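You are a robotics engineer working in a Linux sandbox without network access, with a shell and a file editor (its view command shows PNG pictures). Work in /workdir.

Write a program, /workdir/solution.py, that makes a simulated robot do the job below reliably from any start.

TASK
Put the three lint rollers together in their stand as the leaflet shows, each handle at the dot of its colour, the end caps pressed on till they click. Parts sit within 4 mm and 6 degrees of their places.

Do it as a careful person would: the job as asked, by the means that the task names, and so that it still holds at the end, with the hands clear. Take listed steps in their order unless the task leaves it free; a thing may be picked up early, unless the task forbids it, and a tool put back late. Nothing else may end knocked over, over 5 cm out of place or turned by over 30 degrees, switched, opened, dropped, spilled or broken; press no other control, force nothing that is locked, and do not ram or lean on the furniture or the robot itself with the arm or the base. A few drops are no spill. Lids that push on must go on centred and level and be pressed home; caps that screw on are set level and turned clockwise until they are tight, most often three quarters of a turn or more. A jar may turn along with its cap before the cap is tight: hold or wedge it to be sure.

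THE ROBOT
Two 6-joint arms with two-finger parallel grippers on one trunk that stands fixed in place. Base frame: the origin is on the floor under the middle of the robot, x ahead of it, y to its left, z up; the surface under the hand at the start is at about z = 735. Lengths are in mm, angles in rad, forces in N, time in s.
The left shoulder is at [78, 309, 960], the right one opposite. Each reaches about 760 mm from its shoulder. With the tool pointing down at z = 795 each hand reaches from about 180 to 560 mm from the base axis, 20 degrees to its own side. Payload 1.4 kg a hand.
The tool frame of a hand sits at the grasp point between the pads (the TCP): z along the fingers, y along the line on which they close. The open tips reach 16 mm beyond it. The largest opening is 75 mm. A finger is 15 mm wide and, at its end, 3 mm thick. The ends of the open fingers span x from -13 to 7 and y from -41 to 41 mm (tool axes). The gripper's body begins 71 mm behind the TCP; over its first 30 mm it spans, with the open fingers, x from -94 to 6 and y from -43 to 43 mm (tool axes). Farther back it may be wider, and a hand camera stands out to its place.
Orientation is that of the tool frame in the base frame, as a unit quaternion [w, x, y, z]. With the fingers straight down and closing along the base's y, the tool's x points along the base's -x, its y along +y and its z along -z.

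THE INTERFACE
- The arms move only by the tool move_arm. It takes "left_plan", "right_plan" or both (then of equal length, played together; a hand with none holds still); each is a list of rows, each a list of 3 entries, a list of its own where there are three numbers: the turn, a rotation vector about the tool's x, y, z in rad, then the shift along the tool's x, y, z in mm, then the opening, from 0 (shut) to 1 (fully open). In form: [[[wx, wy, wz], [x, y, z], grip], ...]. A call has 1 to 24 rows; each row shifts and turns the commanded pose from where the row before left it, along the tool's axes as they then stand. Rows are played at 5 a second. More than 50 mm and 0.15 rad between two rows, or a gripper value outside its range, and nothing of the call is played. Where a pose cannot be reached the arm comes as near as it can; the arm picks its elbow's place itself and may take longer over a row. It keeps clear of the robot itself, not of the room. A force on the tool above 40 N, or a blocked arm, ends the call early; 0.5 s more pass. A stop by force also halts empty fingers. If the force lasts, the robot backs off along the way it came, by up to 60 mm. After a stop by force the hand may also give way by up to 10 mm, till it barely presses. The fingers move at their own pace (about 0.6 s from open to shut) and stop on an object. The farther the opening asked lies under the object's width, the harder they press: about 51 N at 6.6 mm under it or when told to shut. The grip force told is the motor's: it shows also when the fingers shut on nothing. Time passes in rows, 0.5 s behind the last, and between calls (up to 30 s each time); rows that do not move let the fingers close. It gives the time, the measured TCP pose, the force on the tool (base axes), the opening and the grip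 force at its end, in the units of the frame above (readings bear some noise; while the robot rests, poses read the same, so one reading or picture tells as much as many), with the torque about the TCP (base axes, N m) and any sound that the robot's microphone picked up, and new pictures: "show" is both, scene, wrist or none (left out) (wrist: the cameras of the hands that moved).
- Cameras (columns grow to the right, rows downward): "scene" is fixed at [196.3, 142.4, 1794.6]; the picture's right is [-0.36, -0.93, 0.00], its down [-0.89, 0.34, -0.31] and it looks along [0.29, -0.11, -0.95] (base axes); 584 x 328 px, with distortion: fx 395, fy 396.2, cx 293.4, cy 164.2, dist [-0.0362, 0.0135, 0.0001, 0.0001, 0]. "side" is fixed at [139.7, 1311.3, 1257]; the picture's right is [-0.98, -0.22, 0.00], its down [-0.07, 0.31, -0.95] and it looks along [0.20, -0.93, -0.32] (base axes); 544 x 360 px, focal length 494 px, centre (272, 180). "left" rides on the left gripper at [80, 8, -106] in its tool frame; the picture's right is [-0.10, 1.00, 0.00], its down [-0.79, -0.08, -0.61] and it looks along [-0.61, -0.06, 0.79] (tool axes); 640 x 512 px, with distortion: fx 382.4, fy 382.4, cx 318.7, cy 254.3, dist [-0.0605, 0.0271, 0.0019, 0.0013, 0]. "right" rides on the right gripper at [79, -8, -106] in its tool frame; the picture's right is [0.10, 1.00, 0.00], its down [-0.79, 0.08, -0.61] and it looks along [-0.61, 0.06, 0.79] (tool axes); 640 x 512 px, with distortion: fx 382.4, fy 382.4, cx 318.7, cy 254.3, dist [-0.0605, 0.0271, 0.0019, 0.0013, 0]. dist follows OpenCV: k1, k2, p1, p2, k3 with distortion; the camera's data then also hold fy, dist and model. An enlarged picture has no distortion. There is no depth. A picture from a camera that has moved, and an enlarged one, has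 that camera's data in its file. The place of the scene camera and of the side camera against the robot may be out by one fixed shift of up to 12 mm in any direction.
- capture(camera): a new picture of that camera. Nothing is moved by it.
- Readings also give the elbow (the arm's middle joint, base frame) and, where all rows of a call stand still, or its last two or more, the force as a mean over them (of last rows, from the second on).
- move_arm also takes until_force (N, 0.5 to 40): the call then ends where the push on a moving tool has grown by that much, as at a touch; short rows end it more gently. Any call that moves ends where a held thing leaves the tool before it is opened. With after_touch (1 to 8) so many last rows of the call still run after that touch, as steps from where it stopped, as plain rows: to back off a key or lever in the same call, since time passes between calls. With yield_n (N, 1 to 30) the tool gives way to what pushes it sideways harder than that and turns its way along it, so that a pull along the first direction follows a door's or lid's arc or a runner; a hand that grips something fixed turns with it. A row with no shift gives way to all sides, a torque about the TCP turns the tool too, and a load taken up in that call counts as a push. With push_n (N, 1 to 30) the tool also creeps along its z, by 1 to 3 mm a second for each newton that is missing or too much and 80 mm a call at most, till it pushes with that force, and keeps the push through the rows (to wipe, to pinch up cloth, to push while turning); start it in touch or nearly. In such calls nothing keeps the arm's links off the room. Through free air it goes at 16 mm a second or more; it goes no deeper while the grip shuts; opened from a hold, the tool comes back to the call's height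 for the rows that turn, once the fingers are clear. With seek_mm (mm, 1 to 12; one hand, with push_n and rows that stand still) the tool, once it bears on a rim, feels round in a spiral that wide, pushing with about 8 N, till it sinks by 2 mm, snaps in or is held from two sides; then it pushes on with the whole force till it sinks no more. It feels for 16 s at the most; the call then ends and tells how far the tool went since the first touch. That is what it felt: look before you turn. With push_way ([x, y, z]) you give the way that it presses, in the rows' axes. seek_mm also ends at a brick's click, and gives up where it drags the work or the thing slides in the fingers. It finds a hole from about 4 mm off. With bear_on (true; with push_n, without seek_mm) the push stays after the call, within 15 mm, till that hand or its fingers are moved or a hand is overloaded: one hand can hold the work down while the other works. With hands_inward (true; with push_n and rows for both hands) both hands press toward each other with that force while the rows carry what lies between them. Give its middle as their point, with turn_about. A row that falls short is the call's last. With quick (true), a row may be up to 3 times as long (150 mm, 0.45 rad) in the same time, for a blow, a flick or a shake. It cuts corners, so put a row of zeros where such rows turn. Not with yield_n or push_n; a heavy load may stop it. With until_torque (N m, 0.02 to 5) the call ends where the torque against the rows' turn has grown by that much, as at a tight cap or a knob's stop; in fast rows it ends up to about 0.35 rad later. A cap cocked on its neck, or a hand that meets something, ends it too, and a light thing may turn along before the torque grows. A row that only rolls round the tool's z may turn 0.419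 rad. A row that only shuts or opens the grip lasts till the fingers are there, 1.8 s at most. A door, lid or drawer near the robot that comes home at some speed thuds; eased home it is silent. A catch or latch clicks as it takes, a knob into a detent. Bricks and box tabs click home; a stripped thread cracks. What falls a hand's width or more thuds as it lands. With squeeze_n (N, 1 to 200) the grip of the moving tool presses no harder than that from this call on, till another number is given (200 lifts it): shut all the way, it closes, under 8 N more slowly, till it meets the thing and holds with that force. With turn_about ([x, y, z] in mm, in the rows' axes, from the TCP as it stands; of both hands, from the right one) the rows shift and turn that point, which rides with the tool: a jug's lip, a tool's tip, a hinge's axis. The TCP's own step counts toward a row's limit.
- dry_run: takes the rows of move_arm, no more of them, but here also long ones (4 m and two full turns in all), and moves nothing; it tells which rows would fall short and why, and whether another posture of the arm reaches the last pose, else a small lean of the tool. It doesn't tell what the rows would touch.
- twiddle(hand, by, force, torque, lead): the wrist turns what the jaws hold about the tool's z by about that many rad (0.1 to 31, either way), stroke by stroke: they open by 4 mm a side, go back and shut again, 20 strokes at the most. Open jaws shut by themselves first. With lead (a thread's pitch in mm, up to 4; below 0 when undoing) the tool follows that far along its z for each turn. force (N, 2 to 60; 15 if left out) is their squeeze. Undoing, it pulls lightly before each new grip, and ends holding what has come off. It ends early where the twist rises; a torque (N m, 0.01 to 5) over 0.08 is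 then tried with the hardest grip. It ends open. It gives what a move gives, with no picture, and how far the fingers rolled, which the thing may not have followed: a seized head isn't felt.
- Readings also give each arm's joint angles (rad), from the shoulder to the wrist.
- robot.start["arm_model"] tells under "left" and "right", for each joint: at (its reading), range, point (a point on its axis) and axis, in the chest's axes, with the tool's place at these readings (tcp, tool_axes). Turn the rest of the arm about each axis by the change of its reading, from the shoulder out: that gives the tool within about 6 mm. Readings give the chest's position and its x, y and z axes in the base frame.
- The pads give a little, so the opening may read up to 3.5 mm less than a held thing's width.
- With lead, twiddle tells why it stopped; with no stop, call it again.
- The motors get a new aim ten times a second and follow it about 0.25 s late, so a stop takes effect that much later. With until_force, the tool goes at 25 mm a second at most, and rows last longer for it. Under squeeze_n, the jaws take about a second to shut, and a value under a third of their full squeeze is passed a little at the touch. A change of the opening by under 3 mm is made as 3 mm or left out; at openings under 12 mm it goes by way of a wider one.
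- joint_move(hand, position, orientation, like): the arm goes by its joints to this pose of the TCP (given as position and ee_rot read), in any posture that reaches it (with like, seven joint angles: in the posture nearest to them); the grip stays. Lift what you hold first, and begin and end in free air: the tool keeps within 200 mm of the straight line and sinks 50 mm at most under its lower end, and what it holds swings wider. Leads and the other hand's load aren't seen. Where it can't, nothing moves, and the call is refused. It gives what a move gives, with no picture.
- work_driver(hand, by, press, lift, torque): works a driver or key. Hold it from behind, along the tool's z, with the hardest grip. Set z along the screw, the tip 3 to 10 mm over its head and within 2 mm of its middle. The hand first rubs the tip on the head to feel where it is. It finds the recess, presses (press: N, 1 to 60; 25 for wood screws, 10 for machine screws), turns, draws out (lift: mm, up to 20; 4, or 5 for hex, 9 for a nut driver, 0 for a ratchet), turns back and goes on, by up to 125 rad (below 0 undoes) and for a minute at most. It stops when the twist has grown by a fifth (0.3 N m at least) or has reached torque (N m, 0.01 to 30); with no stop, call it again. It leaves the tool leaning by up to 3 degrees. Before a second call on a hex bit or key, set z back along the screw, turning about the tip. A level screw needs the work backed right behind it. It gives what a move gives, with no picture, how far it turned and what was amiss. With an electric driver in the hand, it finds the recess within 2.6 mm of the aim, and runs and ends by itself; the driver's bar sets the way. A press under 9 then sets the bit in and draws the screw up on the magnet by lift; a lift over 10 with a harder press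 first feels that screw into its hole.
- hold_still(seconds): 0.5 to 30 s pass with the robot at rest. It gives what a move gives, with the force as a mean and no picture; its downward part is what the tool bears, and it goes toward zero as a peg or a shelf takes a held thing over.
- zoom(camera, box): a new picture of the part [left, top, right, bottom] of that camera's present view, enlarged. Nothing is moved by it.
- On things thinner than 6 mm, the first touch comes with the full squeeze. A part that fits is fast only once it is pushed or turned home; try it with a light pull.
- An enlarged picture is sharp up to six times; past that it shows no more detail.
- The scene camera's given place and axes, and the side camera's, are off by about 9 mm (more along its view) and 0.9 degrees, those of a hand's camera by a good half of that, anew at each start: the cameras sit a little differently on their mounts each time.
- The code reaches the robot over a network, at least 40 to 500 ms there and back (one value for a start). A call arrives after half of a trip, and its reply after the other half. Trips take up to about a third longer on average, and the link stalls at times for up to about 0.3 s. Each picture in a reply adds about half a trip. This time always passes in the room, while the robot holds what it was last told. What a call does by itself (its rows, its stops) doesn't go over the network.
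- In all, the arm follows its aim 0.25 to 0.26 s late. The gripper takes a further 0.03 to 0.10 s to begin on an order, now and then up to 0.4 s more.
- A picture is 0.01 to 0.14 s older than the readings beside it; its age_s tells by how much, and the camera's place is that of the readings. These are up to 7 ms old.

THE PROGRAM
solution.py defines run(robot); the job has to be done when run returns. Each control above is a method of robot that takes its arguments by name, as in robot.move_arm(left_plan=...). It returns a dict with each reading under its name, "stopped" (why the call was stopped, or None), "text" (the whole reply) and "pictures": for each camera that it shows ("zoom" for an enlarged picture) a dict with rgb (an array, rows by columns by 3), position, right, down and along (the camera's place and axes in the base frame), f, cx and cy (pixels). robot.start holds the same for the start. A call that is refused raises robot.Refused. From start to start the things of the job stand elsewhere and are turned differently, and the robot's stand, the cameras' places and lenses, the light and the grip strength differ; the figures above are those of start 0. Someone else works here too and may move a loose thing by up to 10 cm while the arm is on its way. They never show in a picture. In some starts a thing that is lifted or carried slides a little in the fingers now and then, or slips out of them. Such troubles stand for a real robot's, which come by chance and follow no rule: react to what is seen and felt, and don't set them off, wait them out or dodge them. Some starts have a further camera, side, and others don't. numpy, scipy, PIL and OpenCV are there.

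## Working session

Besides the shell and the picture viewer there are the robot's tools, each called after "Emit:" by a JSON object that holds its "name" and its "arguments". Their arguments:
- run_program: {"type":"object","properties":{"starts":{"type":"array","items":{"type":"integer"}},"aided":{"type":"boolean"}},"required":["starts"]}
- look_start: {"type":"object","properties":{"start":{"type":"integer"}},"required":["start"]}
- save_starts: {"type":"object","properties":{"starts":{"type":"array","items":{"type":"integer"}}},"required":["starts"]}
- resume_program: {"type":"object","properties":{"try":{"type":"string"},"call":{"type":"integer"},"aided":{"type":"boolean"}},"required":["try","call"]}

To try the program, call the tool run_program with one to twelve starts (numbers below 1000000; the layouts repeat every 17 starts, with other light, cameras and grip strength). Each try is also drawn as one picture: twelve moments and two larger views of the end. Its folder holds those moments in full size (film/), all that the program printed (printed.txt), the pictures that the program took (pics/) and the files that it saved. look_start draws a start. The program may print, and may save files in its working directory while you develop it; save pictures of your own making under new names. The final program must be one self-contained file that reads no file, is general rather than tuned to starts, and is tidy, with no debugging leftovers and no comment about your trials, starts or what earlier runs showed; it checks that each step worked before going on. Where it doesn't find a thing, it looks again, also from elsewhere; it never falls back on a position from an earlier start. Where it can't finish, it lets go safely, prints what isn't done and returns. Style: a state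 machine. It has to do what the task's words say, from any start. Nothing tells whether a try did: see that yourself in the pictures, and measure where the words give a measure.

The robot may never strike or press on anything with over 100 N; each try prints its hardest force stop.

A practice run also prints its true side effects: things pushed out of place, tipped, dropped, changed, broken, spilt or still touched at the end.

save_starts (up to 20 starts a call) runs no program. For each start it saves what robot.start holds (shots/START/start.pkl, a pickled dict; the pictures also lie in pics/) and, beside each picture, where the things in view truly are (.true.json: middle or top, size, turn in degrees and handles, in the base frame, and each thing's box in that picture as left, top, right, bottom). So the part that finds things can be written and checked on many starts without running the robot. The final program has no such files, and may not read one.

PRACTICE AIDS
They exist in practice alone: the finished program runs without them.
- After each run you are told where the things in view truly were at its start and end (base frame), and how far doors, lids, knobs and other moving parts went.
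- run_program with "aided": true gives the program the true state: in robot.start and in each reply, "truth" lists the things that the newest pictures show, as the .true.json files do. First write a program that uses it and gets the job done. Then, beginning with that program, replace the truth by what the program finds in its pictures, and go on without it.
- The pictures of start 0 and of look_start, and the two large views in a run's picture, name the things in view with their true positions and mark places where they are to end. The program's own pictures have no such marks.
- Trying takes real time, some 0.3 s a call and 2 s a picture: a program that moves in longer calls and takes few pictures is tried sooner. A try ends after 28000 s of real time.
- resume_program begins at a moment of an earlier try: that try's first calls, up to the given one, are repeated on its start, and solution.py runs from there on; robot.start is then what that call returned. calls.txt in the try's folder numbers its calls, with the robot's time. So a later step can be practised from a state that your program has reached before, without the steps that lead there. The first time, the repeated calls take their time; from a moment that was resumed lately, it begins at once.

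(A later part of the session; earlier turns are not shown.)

```bash
cd /workdir && cat src/f_plan.py src/b_shapes.py
```

```text
# ---------------------------------------------------------------- planning

# height: where on its axis the part is pinched; width: how thick it is there; mouth and seat: the heights at which
# its underside meets its support and comes to rest, over the stand's foot or the handle's; bevel: the depth of the lead-in;
# tilts: by how many degrees it may lean when it is let go on the table, so that it falls onto its foot (a cap: or its edge).
Kind = collections.namedtuple("Kind", "height width opening squeeze mouth bevel seat tilts")
KINDS = {"handle": Kind(140, 8, 28, 200, STAND_TOP, 4, 8, (0,)),
         "spool": Kind(54, 23, 50, 22, HANDLE_LENGTH, 1, COLLAR_TOP, (0, 10, 18)),
         "refill": Kind(48, 38, 62, 12, COLLAR_TOP + SPOOL_HEIGHT, 1, COLLAR_TOP + FLANGE_TOP, (0, 10, 18)),
         "cap": Kind(8.5, 36, 56, 42, HANDLE_LENGTH, 1, COLLAR_TOP + SPOOL_HEIGHT, (0, 40, 105))}
ROD_END = HANDLE_LENGTH - 5.5    # where a lying handle is pinched to raise it
# Points of the tool: where the pads take a thing, where they take a low one, and where a loosely held rod turns.
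PAD, TIP, PIVOT = (-3, 0, 2), (0, 0, 11), (6, 0, 11)

# grasp: the tool's pose that takes the part; rest: where it is put on the table, if not straight on the stand.
Plan = collections.namedtuple("Plan", "merit arm grasp rest")
NO_PLAN = Plan(-np.inf, None, None, None)


def best(options):
    """The option whose first entry, its merit, is the highest."""
    return max(options, key=lambda option: option[0], default=NO_PLAN)


def turned(part, T, angle):
    """The pose T turned about the vertical through the part's middle."""
    middle = apply(T, part.shape.centre)
    return shift(*middle) @ pose(rot(angle * UP)) @ shift(*-middle) @ T


def pitch_of(hold):
    """The pitch in degrees of a tool that has the pose hold on an upright part."""
    return np.arctan2(-hold[2, 0], -hold[2, 2]) / DEG


class Planner:
    """Finds how to bring one part from where it is to its place."""

    def __init__(self, rig, part, place):
        self.rig, self.part, self.kind, self.place = rig, part, KINDS[part.kind], place
        self.cloud = rig.obstacles(part)
        self.crowd = np.vstack([self.cloud, rig.clutter])

    def merit(self, arm, poses, opening):
        """How well these tool poses suit the arm, by the room its joints and its hand have."""
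        hand = hand_shape(opening)
        heights = apply(poses[0], hand.points[hand.points[:, 2] < 0])[:, 2] - TABLE
        if heights.min() < 6 or arm.margin(arm.inverse(poses[0])) < -0.1:
            return -np.inf
        margin = min(arm.margin(arm.solve(T, 1)) for T in poses)
        if margin < 0.06:
            return -np.inf
        gap, unknown = (min(hand.gap(cloud, T) for T in poses) for cloud in (self.cloud, self.rig.clutter))
        if gap < 4:
            return -np.inf
        aside = angle_between(poses[0][:3, 1], np.cross(UP, (poses[0] - arm.mount)[:3, 3])) / DEG
        return min(margin, 0.2) * 50 + min(margin, 0.45) * 20 + min(gap, 20) + 0.7 * np.clip(unknown, -20, 15) - 0.08 * aside

    def grasps(self, T, height=None):
        """The ways to take the part from the pose T, the best first."""
        point = apply(T, (0, 0, height or self.kind.height))
        point[2] = max(point[2], TABLE + 8.5)
        pad = shift(*(TIP if point[2] < TABLE + 25 or self.part.kind == "cap" else PAD))
        found = []
        for arm, pitch in itertools.product(self.rig.arms, (-28, -20, -10, 0, 8, 15, 22, 30, 38, 46, 55)):
            if abs(T[2, 2]) > 0.9:
                yaws = heading((T - arm.mount)[:3, 3]) + np.array([0, -15, 15, -30, 30, -50, 50, -70, 70, -95, 95]) * DEG
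            else:
                yaws = heading(T[:3, 2]) + np.array([0, np.pi])
            tools = [pose(tool_axes(yaw, pitch * DEG), point) @ inv(pad) for yaw in yaws]
            plans = [Plan(self.merit(arm, [tool, shift(z=35) @ tool, tool @ shift(z=-65)], self.kind.opening), arm, tool, None)
                     for tool in tools]
            found += [best(plans)] if self.part.kind in ROUND and len(yaws) > 2 else plans
        return sorted((plan for plan in found if plan.merit > -np.inf), key=lambda plan: -plan.merit)

    def put(self, arm, hold, T, lift, turns):
        """The merit and the best of these turns of the pose T, for a tool that has the pose hold on the part."""
        options = []
        for turn in turns:
            tool = turned(self.part, T, turn * DEG) @ hold
            options.append((self.merit(arm, [tool, shift(z=lift) @ tool, tool @ shift(z=-60)], self.kind.width + 16), turn))
        return best(options)

    def put_on(self, arm, hold):
        """The merit and the turn for the part's place on the stand."""
        turns, pitch = range(0, 360, 15 if self.part.kind in ROUND else 180), pitch_of(hold)
        merit, turn = self.put(arm, hold, self.place(self.kind.seat), self.kind.mouth + 32 - self.kind.seat, turns)
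        return merit - 0.15 * abs(pitch - 18) - max(0, -pitch) if -25 < pitch < 62 else -np.inf, turn

    def path(self, arm, ways, margin):
        """The joint angles for these pairs of poses of the tool and the handle, or None if one is out of reach or not free."""
        path = []
        for tool, T in ways[::-1]:
            path.insert(0, arm.solve(tool, 2))
            if arm.margin(path[0]) < margin or min(hand_shape(8).gap(self.cloud, tool), self.part.shape.gap(self.cloud, T)) < 80 * margin:
                return None
        return path

    def raising(self, arm, tool, T, margin):
        """How to stand a lying handle up: the joint angles that raise its rod with the butt on the table,
        its pose in the hand after that, and the joint angles that turn it upright just over the table."""
        butt, pivot, rod = apply(T, (0, 0, 5)) - 4 * UP, apply(tool, PIVOT), unit(T[:3, 2] * (1, 1, 0))
        across, pitch = np.cross(rod, UP), np.arcsin(tool[:3, 2] @ rod) / DEG
        options = itertools.product(range(-10, 25, 5), range(0, 150, 30), (40, 46, 52)) if tool[:3, 0] @ rod < 0 else []
        for last, drag, lean in sorted(options, key=lambda option: np.dot(option, (8, 1, 6))):
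            rise, ways = (last + 90 - lean) * DEG, []
            for k in np.linspace(0.1, 1, 7):
                raised = shift(*(butt - k * (5 * rise + drag) * rod)) @ pose(rot(across * k * rise)) @ shift(*-butt)
                tilted = rot(across * k * k * (last - pitch) * DEG) @ tool[:3, :3]
                ways.append((pose(tilted, apply(raised, pivot)) @ inv(shift(*PIVOT)), raised @ T))
            hand, handle = ways[-1]
            foot, turn = apply(handle, (0, 0, 5)), rotvec(turn_onto(handle[:3, 2], UP))
            moves = [shift(*foot[:2], TABLE + 18) @ pose(rot(k * turn)) @ shift(*-foot) for k in np.linspace(0, 1, 5)]
            ways += [(move @ hand, move @ handle) for move in moves]
            path = self.path(arm, ways + [(ways[-1][0] @ shift(z=-35), ways[-1][1])], margin)
            if path:
                return path[:7], inv(hand) @ handle, path[7:-1]
        return None

    def direct(self, T):
        """The best plan that takes the part from the pose T straight to the stand, or that raises a lying handle."""
        if T[2, 2] > 0.9:
            pairs = [(plan, self.put_on(plan.arm, inv(T) @ plan.grasp)[0]) for plan in self.grasps(T)]
            return best(plan._replace(merit=0.7 * min(plan.merit, other) + 0.3 * max(plan.merit, other)) for plan, other in pairs)
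        grasps = self.grasps(T, ROD_END) if self.part.kind == "handle" else []
        grasps.sort(key=lambda plan: 25 * plan.grasp[:3, 2] @ T[:3, 2] - plan.merit)
        return next((plan for plan in grasps if self.raising(plan.arm, plan.grasp, T, 0.1)), NO_PLAN)

    def free_spots(self, count):
        """Clear places on the table, between those where things have been found."""
        ends = np.array(self.rig.sightings)[RNG.integers(len(self.rig.sightings), size=(400, 2)), :2]
        spots = ends[:, 0] + RNG.random((400, 1)) * (ends[:, 1] - ends[:, 0])
        room = np.array([np.linalg.norm(self.crowd[:, :2] - spot, axis=1).min() for spot in spots])
        far = np.max([np.linalg.norm(spots - arm.mount[:2, 3], axis=1) for arm in self.rig.arms], 0)
        chosen = []
        for k in np.argsort(0.15 * far - np.minimum(room, 75)):
            if len(chosen) < count and room[k] > 32 and all(np.linalg.norm(spots[k] - other) > 50 for other in chosen):
                chosen.append(spots[k])
        return chosen

    def carry(self, plan, R, spot, turns):
        """The plan with the part put down at this spot, with the axes R turned by the best of these angles."""
        T = resting(self.part.shape, R, spot)
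        merit, turn = self.put(plan.arm, inv(self.part.pose) @ plan.grasp, T, 35, turns)
        return plan._replace(merit=min(plan.merit, merit), rest=turned(self.part, T, turn * DEG))

    def carries(self, grasps, tilt):
        """For one free spot after another, the best plan that stands the part there, leaning by at most tilt."""
        holds = [inv(self.part.pose) @ plan.grasp for plan in grasps[:24]]
        pitches = [pitch_of(hold) - np.clip(pitch_of(hold) - 10, -tilt, tilt) for hold in holds]
        axes = [tool_axes(0, pitch * DEG) @ hold[:3, :3].T for hold, pitch in zip(holds, pitches)]
        axes = axes if tilt else [turn_onto(R[:, 2], UP) @ R for R in axes]
        for spot in self.free_spots(10):
            yield best(self.carry(plan, R, spot, range(0, 360, 20)) for plan, R in zip(grasps, axes))

    def turn_round(self, grasps):
        """The plan that lays a lying part elsewhere, turned as far as can be to the heading at which it is easiest to raise."""
        part, spots = self.part, self.free_spots(12)
        for aside, spot in itertools.product((0, 30, -30, 60, -60, 90, -90), spots):
            way = (spot - self.rig.arms[0].mount[:2, 3]) * (-1 if part.kind in ROUND else 1)
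            R = rot((heading(way) + aside * DEG - heading(part.pose[:3, 2])) * UP) @ part.pose[:3, :3]
            if part.shape.gap(self.crowd, resting(part.shape, R, spot)) > 15:
                plan = best(self.carry(plan, R, spot, [0]) for plan in grasps)
                if plan.merit > 0 and np.abs(plan.rest - part.pose)[:2].max(0) @ (0, 0, 100, 1) > 50:
                    return plan
        return NO_PLAN

    def plan(self):
        """Straight to the stand where that goes well, else by way of a better place or posture on the table."""
        part, direct = self.part, self.direct(self.part.pose)
        if direct.merit > (20 if part.upright else -np.inf):
            return direct
        grasps = self.grasps(part.pose)
        if part.upright:
            enough = max(direct.merit, 0) + 5
            better = (plan for plan in self.carries(grasps, 0)
                      if plan.merit > (enough if direct.arm else -20) and self.direct(plan.rest).merit > enough)
            return next(better, direct)
        tilts = [tilt for tilt in self.kind.tilts if tilt < angle_between(part.pose[:3, 2], UP) / DEG - 45]
        return next((plan for tilt in tilts for plan in self.carries(grasps, tilt) if plan.merit > 0), None) or self.turn_round(grasps)

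# ---------------------------------------------------------------- shapes

class Solid:
    """A convex piece."""

    def __init__(self, points):
        hull = ConvexHull(points)
        self.points = np.asarray(points, float)[hull.vertices]
        self.planes = hull.equations[np.unique(hull.equations.round(4), axis=0, return_index=True)[1]]
        self.centre = self.points.mean(0)
        self.radius = np.linalg.norm(self.points - self.centre, axis=1).max()

    def gap(self, X):
        """How near the nearest of these points is, up to 50 mm."""
        X = X[((X - self.centre) ** 2).sum(1) < (self.radius + 50) ** 2]
        return (X @ self.planes[:, :3].T + self.planes[:, 3]).max(1).min(initial=50)

    def hides(self, X, eye, margin):
        """Which points the piece, grown by margin, hides from the eye."""
        hidden = np.zeros(len(X), bool)
        near = np.linalg.norm(np.cross(unit(X - eye), self.centre - eye), axis=1) < self.radius + abs(margin)
        if near.any():
            a = X[near] @ self.planes[:, :3].T + self.planes[:, 3] - margin
            b = self.planes[:, :3] @ eye + self.planes[:, 3] - margin
            t = a / (a - b + 1e-12)
            enter = np.where(a > 0, t, 0).max(1)
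            leave = np.where(b > 0, t, 1).min(1)
            hidden[near] = (enter < leave) & ~((a > 0) & (b > 0)).any(1)
        return hidden

    def outline(self, eye, step):
        """Points and directions along the silhouette."""
        rays = (self.points - eye) @ turn_onto(UP, self.centre - eye + 1e-3)
        flat = (1000 * rays[:, :2] / np.maximum(rays[:, 2:], 1)).astype(np.float32)
        corners = self.points[cv2.convexHull(flat, returnPoints=False)[:, 0]]
        return polyline(np.vstack([corners, corners[:1]]), step)


class Shape:
    """Convex pieces, and further edges (rims, marks) that lie on them."""

    def __init__(self, solids, marks=(), step=2.5):
        self.solids = [Solid(points) for points in solids]
        self.marks, self.steps = list(marks), np.broadcast_to(step, len(solids))
        self.points = np.vstack([solid.points for solid in self.solids])
        self.centre = (self.points.min(0) + self.points.max(0)) / 2
        self.radius = np.linalg.norm(self.points - self.centre, axis=1).max()

    def cloud(self):
        """Points spread over the surface."""
        gap = np.clip(self.steps[0], 5, 10)
        clouds = []
        for solid in self.solids:
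            spans = zip(solid.points.min(0), solid.points.max(0))
            grid = box(*(np.linspace(low, high, 2 + int((high - low) / gap)) for low, high in spans))
            depth = grid @ solid.planes[:, :3].T + solid.planes[:, 3]
            near = np.abs(depth.max(1)) < gap / 2
            clouds.append((grid - solid.planes[depth.argmax(1), :3] * depth.max(1)[:, None])[near])
        return np.vstack(clouds)

    def edges(self, eye):
        lines = [solid.outline(eye, step) for solid, step in zip(self.solids, self.steps)] + self.marks
        X, D = (np.vstack(column) for column in zip(*lines))
        seen = ~self.hides(X, eye, -0.15)
        return X[seen], D[seen]

    def hides(self, X, eye, margin):
        return np.any([solid.hides(X, eye, margin) for solid in self.solids], 0)

    def gap(self, X, T):
        """How near the nearest of these points is to the shape at the pose T, up to 50 mm."""
        X = X[((X - apply(T, self.centre)) ** 2).sum(1) < (self.radius + 50) ** 2]
        X = apply(inv(T), X)
        return min(solid.gap(X) for solid in self.solids)


def polyline(corners, step):
    corners = np.asarray(corners, float)
    legs = np.diff(corners, axis=0)
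    run = np.r_[0, np.cumsum(np.linalg.norm(legs, axis=1))]
    count = max(2, int(run[-1] / step))
    at = (np.arange(count) + 0.5) * run[-1] / count
    leg = np.searchsorted(run, at) - 1
    return corners[leg] + unit(legs[leg]) * (at - run[leg])[:, None], unit(legs[leg])


def circle(radius, z, count=40, x=0.0, y=0.0):
    a = np.arange(count) * 2 * np.pi / count
    return np.column_stack([x + radius * np.cos(a), y + radius * np.sin(a), np.full(count, float(z))])


def rim(radius, z, count=24, x=0.0, y=0.0):
    """A level ring, run the same way round as an outline; a hole's has a negative radius and runs the other way."""
    return circle(abs(radius), z, count, x, y), np.cross(circle(np.sign(radius), 0, count), UP)


def lathe(*profile):
    return np.vstack([circle(radius, z) for radius, z in profile])


def box(x, y, z):
    return np.array(list(itertools.product(x, y, z)), float)


def rounded_box(half_x, half_y, low, high, radius):
    ball = np.vstack([circle(radius * np.cos(a), radius * np.sin(a), 16) for a in np.linspace(-1, 1, 9) * np.pi / 2])
    core = box((radius - half_x, half_x - radius), (radius - half_y, half_y - radius), (low + radius, high - radius))
    return (core[:, None] + ball).reshape(-1, 3)


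def rectangle(x, y, z, half_x, half_y, gap, step):
    """The four sides of a level rectangle, less a gap at each corner; a hole's has a negative half_x."""
    corners = np.array([(1, 1, 0), (1, -1, 0), (-1, -1, 0), (-1, 1, 0), (1, 1, 0)]) * (half_x, half_y, 0) + (x, y, z)
    return [polyline([a + gap * unit(b - a), b - gap * unit(b - a)], step) for a, b in zip(corners, corners[1:])]


# Each part's frame lies in the middle of its underside as it stands in the finished roller.
STAND_TOP, SOCKET_XS, SOCKET_Y, DOT_Y = 46.0, (-72.0, 0.0, 72.0), 8.0, -24.7
HANDLE_LENGTH, COLLAR_TOP = 170.0, 82.0
SPOOL_HEIGHT, FLANGE_TOP, REFILL_HEIGHT, CAP_HEIGHT = 79.0, 3.0, 75.0, 13.0


def stand_shape():
    marks = rectangle(0, 0, STAND_TOP, 110, 42.1, 1, 8)
    for x in SOCKET_XS:
        marks += rectangle(x, SOCKET_Y, STAND_TOP, -13.7, 9.7, 3, 3) + [rim(7.8, STAND_TOP, 20, x, DOT_Y)]
    return Shape([box((-110, 110), (-42.1, 42.1), (0, STAND_TOP))], marks, 12)


def handle_shape():
    tip = lathe((2, HANDLE_LENGTH - 4), (4, HANDLE_LENGTH - 0.8), (3.2, HANDLE_LENGTH))
    return Shape([rounded_box(12.8, 9, 0, 80.5, 5), rounded_box(18, 9, 75.5, 81.8, 2.9),
                  lathe((4, 81), (4, HANDLE_LENGTH - 0.8)), tip], step=(2.5, 2.5, 2.5, 0.7))


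def spool_shape():
    return Shape([lathe((18.9, 0), (18.9, 2.6)), lathe((11.5, 1.6), (11.5, SPOOL_HEIGHT - 1.2), (10.3, SPOOL_HEIGHT))],
                 [rim(-4.5, SPOOL_HEIGHT, 16)])


def refill_shape():
    return Shape([lathe((18.7, 0), (19, 0.3), (19, REFILL_HEIGHT - 0.3), (18.7, REFILL_HEIGHT))],
                 [rim(18.7, REFILL_HEIGHT, 32), rim(-12.3, REFILL_HEIGHT)])


def cap_shape():
    return Shape([lathe((17.55, 0), (17.85, 0.3), (17.85, CAP_HEIGHT - 0.3), (17.55, CAP_HEIGHT))],
                 [rim(17.55, CAP_HEIGHT, 32), rim(-4.5, 0)])


def leaflet_shape():
    return Shape([np.vstack([box((-75, -71), (-210, 210), [0]), box((73, 77), (-210, 210), [263])])], step=12)


SHAPES = {"stand": stand_shape(), "leaflet": leaflet_shape(), "handle": handle_shape(), "spool": spool_shape(),
          "refill": refill_shape(), "cap": cap_shape()}
ROUND = ("spool", "refill", "cap")
# The front of the slab that carries the arms, and their bases.
TRUNK = Shape([box((20, 160), (-440, 440), (795, 857))] + [lathe((52, 857), (52, 1030)) + (60, y, 0) for y in (-300, 300)], step=10)

# How each kind may rest on the table, the usual way first: its tilt, its roll, and the turns at which it is searched for.
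RESTS = {"stand": [(0, 0, range(0, 360, 6))], "leaflet": [(0, 0, range(-6, 7, 3))],
         "handle": [(90, 90, range(0, 360, 8)), (0, 0, range(0, 180, 15)), (86.2, 0, range(0, 360, 8))],
         "spool": [(0, 0, [0]), (95.6, 0, range(0, 360, 12))], "refill": [(0, 0, [0]), (90, 0, range(0, 180, 12))],
         "cap": [(0, 0, [0]), (180, 0, [0]), (90, 0, range(0, 360, 20))]}
SEARCH_DOUBT = {"stand": (3, 3), "leaflet": (8, 2), "handle": (3, 3), "spool": (3, 0), "refill": (3, 0), "cap": (3, 0)}
SWATCHES = {"stand": box(SOCKET_XS, [DOT_Y], [STAND_TOP]), "handle": box([0], [0], (25, 40, 55))}


def resting(shape, R, spot):
    """The pose of a shape on the table with the axes R and its middle over this spot."""
    return pose(R, [*(spot - (R @ shape.centre)[:2]), TABLE - (shape.points @ R[2]).min()])


@functools.lru_cache(None)
def hand_shape(opening, whole=True):
    """Both fingers with their slides, and for the whole hand the rack, wrist and camera, in the tool frame."""
    solids = []
    for s in (-1, 1):
        def section(z, far, thick):
            return box((far, 6), s * (opening / 2 + np.array([0, thick])), [z])
        solids += [np.vstack([section(16, -5, 3), section(-10, -28.5, 7.8)]),
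                   np.vstack([section(-10, -28.5, 7.8), section(-33, -50, 19)]),
                   np.vstack([section(-33, -50, 19), section(-46, -94, 27), section(-54, -94, 27)])]
    if whole:
        solids += [box((-94, 6), (-43, 43), (-101, -54)), box((-94, 6), (-50, 50), (-260, -101)),
                   box((6, 104), (-26, 26), (-132, -98))]
    return Shape(solids)


def finger_edges(opening):
    """The edges of the open fingers that the hand's own camera sees against the background."""
    lines = []
    for s in (-1, 1):
        for corners, step in (([(-30.3, 0.8, -12), (-7.8, -0.1, 13)], 2.4), ([(5.7, 0.3, 16), (5.7, 1.1, 16)], 0.2),
                              ([(6, 3.3, 14), (6, 5.8, 0), (6, 7.1, -8), (6, 9.6, -16), (6, 13.1, -24)], 2.0)):
            X, D = polyline((np.array(corners) + (0, opening / 2, 0)) * (1, s, 1), step)
            lines.append((X, s * D))
    return tuple(np.vstack(column) for column in zip(*lines))
```

```bash
cd /workdir && rm -f tmp/nudges; cat tmp/resume; ls tmp/zoom; python3 dev/build.py dev/log.py; cat dev/log.py; cat dev/build.py
```

```text
/workdir/runs/037_start19/job0386_insert.pkl
1892 lines
# ---- development only
import pickle,time,os,sys,traceback
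np.set_printoptions(precision=2,suppress=True,linewidth=220)
LOG=open('dev.txt','w');SHOTS=[];CUR={}
def say(*a):
    print(*[f'{x:.2f}' if isinstance(x,(float,np.floating)) else x for x in a],file=LOG,flush=True)
def tw(d): return np.r_[d[:3],d[3:]/DEG]
class Spy:
    def __init__(s,robot): s.r=robot;s.start=robot.start;s.Refused=robot.Refused;s.n=0;s.t=0;s.truth=robot.start.get('truth');s.last=robot.start
    def __getattr__(s,name):
        def call(**k):
            out=getattr(s.r,name)(**k);s.n+=1
            if 'truth' in out: s.truth=out['truth']
            if 'time' in out and 'left_position' in out: s.t=out['time'];s.last=out
            extra=[l for l in out['text'].split('\n') if not l.startswith(('stops so far','left_','right_','time','chest','left j','right j','truth'))] if name not in('capture','zoom') else []
            if out.get('stopped') or extra: say(f'   #{s.n} {name}',out.get('stopped'),'|',' '.join(extra)[:300])
            if out.get('pictures'): CUR['pic']=list(out['pictures'].values())[0]
            return out
        return call
_capture=Rig.capture
def capture(self,arm,*a,**k):
    v=_capture(self,arm,*a,**k);name=arm.name;v.n=self.robot.n;v.marks=[];v.pic=CUR['pic'];v.arm=name;v.opening=arm.opening;v.mount=arm.camera.T.copy();flush();SHOTS.append(v);return v
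Rig.capture=capture
def flush():
    while SHOTS:
        v=SHOTS.pop();im=v.rgb.copy()
        for name,T,X,good in v.marks:
            for p in v.pixels(apply(T,X)): cv2.circle(im,(int(p[0]*8),int(p[1]*8)),7,(0,255,0) if good else (255,0,255),-1,cv2.LINE_AA,3)
        cv2.imwrite(f'v{v.n:04d}.jpg',im[...,::-1],[1,85])
        pickle.dump(dict(pic={**v.pic,'rgb':cv2.imencode('.png',v.rgb)[1]},marks=v.marks,arm=v.arm,opening=v.opening,mount=v.mount),open(f'v{v.n:04d}.pkl','wb'))
_Fit=Fit.__init__
def fit_init(self,*a,**k):
    _Fit(self,*a,**k);CUR.setdefault('fits',[]).append(self)
Fit.__init__=fit_init
def name_of(r,p): return p.kind+str([q for q in r.parts if q.kind==p.kind].index(p))
def report(view,name,good):
    fits=CUR.get('fits',[])
    if not fits: return
    f=max(fits,key=lambda f:f.share)
    if hasattr(view,'marks'): view.marks.append((name,f.T,f.edges(f.T)[0],good))
    say(f'     v{getattr(view,"n",0)} {name} {good}',' '.join(f'[{f.count} {f.share:.2f} u{f.support:.2f} s{f.surprise:.0f}]' for f in fits),np.round(tw(untwist(inv(f.guess)@f.T)),1))
_see=Rig.see
def see(self,view,camera,part,*a,**k):
    CUR['fits']=[];good=_see(self,view,camera,part,*a,**k)
    if good is not None or CUR['fits'][0].expected>=30: report(view,name_of(self,part),good)
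    return good
Rig.see=see
_sf=Rig.see_fingers
def see_fingers(self,view,arm):
    CUR['fits']=[];good=_sf(self,view,arm);report(view,'fingers',good);return good
Rig.see_fingers=see_fingers
def side(r,P,z=5,cam='side'):
    c=r.robot.start['pictures'].get(cam)
    if c is None: return
    d=np.array(P)-c['position'];H,W=c['rgb'].shape[:2]
    u=c['cx']+c['f']*(d@c['right'])/(d@c['along']);v=c['cy']+c['f']*(d@c['down'])/(d@c['along'])
    u=np.clip(u,W/z/2,W-W/z/2-.01);v=np.clip(v,H/z/2,H-H/z/2-.01)
    p=r.robot.zoom(camera=cam,box=[float(b) for b in(u-W/z/2,v-H/z/2,u+W/z/2,v+H/z/2)])['pictures']['zoom']
    cv2.imwrite(f's{r.robot.n:04d}.jpg',p['rgb'][...,::-1])

def watch(r,P,z=4):
    state(r,JOB.arm,'  watch')
    if os.path.exists('/workdir/tmp/zoom'): side(r,P,z)
def state(r,a,tag):
    extra=''
    if a.held:
        h=a.held;extra=f'| in hand {np.round(apply(h.T,(0,0,KINDS[h.kind].height)),1)} a{np.degrees(np.arctan2(-h.T[0,2],-h.T[2,2])):.0f} tilt {np.degrees(np.arccos(min(1,h.pose[2,2]))):.1f}'
        if JOB.socket is not None and np.linalg.norm(JOB.place(0)[:2,3]-h.pose[:2,3])<30:
            z=JOB.height();extra+=f' off {np.round((h.pose-JOB.place(min(z,KINDS[h.kind].mouth)))[:2,3],1)} h{z:.1f}'
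    if a.held and a.held.kind=='handle' and r.robot.truth:
        t=min((t for t in (r.robot.truth['things'] if isinstance(r.robot.truth,dict) else r.robot.truth) if 'centre' in t),key=lambda t:np.linalg.norm(t['centre']-a.held.middle));extra+=f' true {np.round(t["centre"]-a.held.middle,1)}'
    say(f'#{r.robot.n} t{r.robot.t}',tag,a.name[0],np.round(a.pose[:3,3]),'p%.0f'%np.degrees(np.arccos(-a.pose[2,2])),'o',a.opening,'g',r.robot.last[a.name+'_grip_force'],'F',a.force,extra)
def traced(name):
    f=getattr(Job,name)
    def g(self):
        state(self.rig,self.arm,name.upper()+(' '+name_of(self.rig,self.part) if self.part else ''))
        if name in SNAP: snap(self,name)
        try: return f(self)
        except Trouble as t: say('!!!! TROUBLE',t);raise
    g.__name__=name;setattr(Job,name,g)
for _n in 'survey bring choose calibrate fetch raise_handle stand_handle release lift set_down put_back insert seat check recover finish search press give_up inspect'.split():
    if hasattr(Job,_n): traced(_n)
_plan=Planner.plan
def plan(self):
    t=time.process_time();p=_plan(self);say('   plan',name_of(self.rig,self.part),np.round(self.part.middle),p.merit,p.arm and p.arm.name,'' if p.grasp is None else 'pitch %.0f yaw %.0f'%(np.degrees(np.arctan2(-p.grasp[2,0],-p.grasp[2,2])),np.degrees(heading(p.grasp[:3,1]))-90),'' if p.rest is None else np.round(p.rest[:3,3]),'cpu',time.process_time()-t);return p
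Planner.plan=plan
_settle=Rig.settle
def settle(self,arm,point,target,*a,**k):
    n=self.robot.n;e=apply(arm.pose,point)-target;ok=_settle(self,arm,point,target,*a,**k);say('   settle',ok,(self.robot.n-n),np.round(e,1),'->',np.round(apply(arm.pose,point)-target,1));return ok
Rig.settle=settle
_find=Rig.find
def find(self,view,camera,part):
    CUR['fits']=[];_find(self,view,camera,part);say('   find',name_of(self,part),not part.lost,np.round(part.middle),np.sort([round(f.share,2) for f in CUR['fits']])[::-1][:5])
Rig.find=find
_clutter=Rig.note_clutter
def note_clutter(self,view):
    _clutter(self,view);n=self.robot.n;cv2.imwrite(f'over{n:04d}.png',view.rgb[...,::-1]);pickle.dump(dict(f=view.f[0],cx=view.centre[0],cy=view.centre[1],T=camera_pose(self.robot.start['pictures']['scene']),T2=self.scene.pose),open(f'over{n:04d}.pkl','wb'))
    im=view.rgb.copy();C=inv(self.scene.pose)
    for p in view.pixels(apply(C,self.clutter)): cv2.circle(im,(int(p[0]),int(p[1])),3,(255,0,255),-1)
    for part in self.parts:
        if not part.lost:
            for p in view.pixels(apply(C@part.pose,part.shape.edges(inv(C@part.pose)[:3,3])[0])): cv2.circle(im,(int(p[0]),int(p[1])),2,(0,255,0),-1)
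    cv2.imwrite(f'map{n:04d}.jpg',cv2.resize(im[...,::-1],None,fx=.6,fy=.6,interpolation=cv2.INTER_AREA))
Rig.note_clutter=note_clutter
SNAP=('choose','bring','insert','seat','recover','press','check','survey')
class Pk(pickle.Pickler):
    def persistent_id(s,o):
        if isinstance(o,Spy): return 'spy'
        if isinstance(o,Shape): return 'S'+[k for k in SHAPES if SHAPES[k] is o][0]
        if isinstance(o,type) and globals().get(o.__name__) is o: return 'C'+o.__name__
class Un(pickle.Unpickler):
    def persistent_load(s,i): return s.spy if i=='spy' else SHAPES[i[1:]] if i[0]=='S' else globals()[i[1:]]
    def find_class(s,m,n): return globals()[n] if n in('Plan','Job','Rig','Filter','Frame','Arm','Part','View') else super().find_class(m,n)
def snap(job,name):
    try:
        with open(f'job{job.rig.robot.n:04d}_{name}.pkl','wb') as f: Pk(f).dump(job)
    except Exception as e: say('snap failed',repr(e)[:200])
def restore(robot):
    """resume: /workdir/tmp/resume names a job pickle"""
    path=open('/workdir/tmp/resume').read().strip();spy=Spy(robot);base=os.path.basename(path)
    spy.n=int(base[3:7]);spy.t=robot.start.get('time',0);spy.start=pickle.load(open(os.path.dirname(path)+'/first.pkl','rb'));spy.last=spy.start
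    pickle.dump(spy.start,open('first.pkl','wb'))
    u=Un(open(path,'rb'));u.spy=spy;job=u.load()
    for a in job.rig.arms:
        if not hasattr(a,'bracket'): a.bracket=inv(a.nominal(np.delete(spy.start[a.name+'_joint angles'],2)))@camera_pose(spy.start['pictures'][a.name])
    job.rig.sounds=getattr(job.rig,'sounds',[])
    return job,base[8:-4]
def run(robot):
    global JOB
    t0=time.time()
    try:
        if robot.start.get('time',1)>0:
            JOB,first=restore(robot)
            if 'experiment' in globals(): experiment(JOB)
            else: JOB.run(getattr(JOB,first))
        else:
            pickle.dump(robot.start,open('first.pkl','wb'));JOB=Job(Spy(robot));JOB.run(JOB.survey)
    except Exception: say(traceback.format_exc())
    flush();say('END real',time.time()-t0)
def side_check(job):
    """lateral offset (along the side picture's right) between the held part's foot and the support's top, by the side camera"""
    r=job.rig;part=job.part;c=r.robot.start['pictures'].get('side')
    if c is None: return
    side(r,part.pose[:3,3],6);v=View(CUR['pic']);cam=Frame(camera_pose(c));res=[]
    roller=job.rollers[job.socket];sup=roller[-1] if roller else None
    if sup is None: return
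    f0=Fit(v,r.visible(v,cam,sup),inv(cam.pose)@sup.pose,sup.about(pose(p=sup.middle),15,1));C=sup.pose@inv(f0.T);cam=Frame(C)
    for p,z in((part,0),(roller[0],170) if part.kind!='refill' else (roller[1],79)):
        f=Fit(v,r.visible(v,cam,p),inv(C)@p.pose,p.about(pose(p=apply(p.pose,(0,0,z))),2.5,1));res.append((apply(f.T,(0,0,z))-apply(f.guess,(0,0,z)),f.count,f.share))
    say('   SIDE err(right,down)',(res[0][0]-res[1][0])[:2],[(x[1],round(x[2],2)) for x in res],f0.share)
_nudge=Rig.nudge
def nudge(self,arm,move,*a,**k):
    q=arm.q.copy();r=_nudge(self,arm,move,*a,**k)
    if os.path.exists('/workdir/tmp/nudges'): say('     nudge',np.round(move/DEG,2),'got',np.round((arm.q-q)/DEG,2),'up',np.round(arm.leads[0]/DEG,2),'dn',np.round(arm.leads[1]/DEG,2))
    return r
Rig.nudge=nudge
import sys,glob,os
os.chdir('/workdir')
s=''.join(open(f).read() for f in sorted(glob.glob('src/*.py')))
for f in sys.argv[1:]: s+='\n\n'+open(f).read()
compile(s,'solution.py','exec')
open('solution.py','w').write(s);print(len(s.splitlines()),'lines')ls: cannot access 'tmp/zoom': No such file or directory
```

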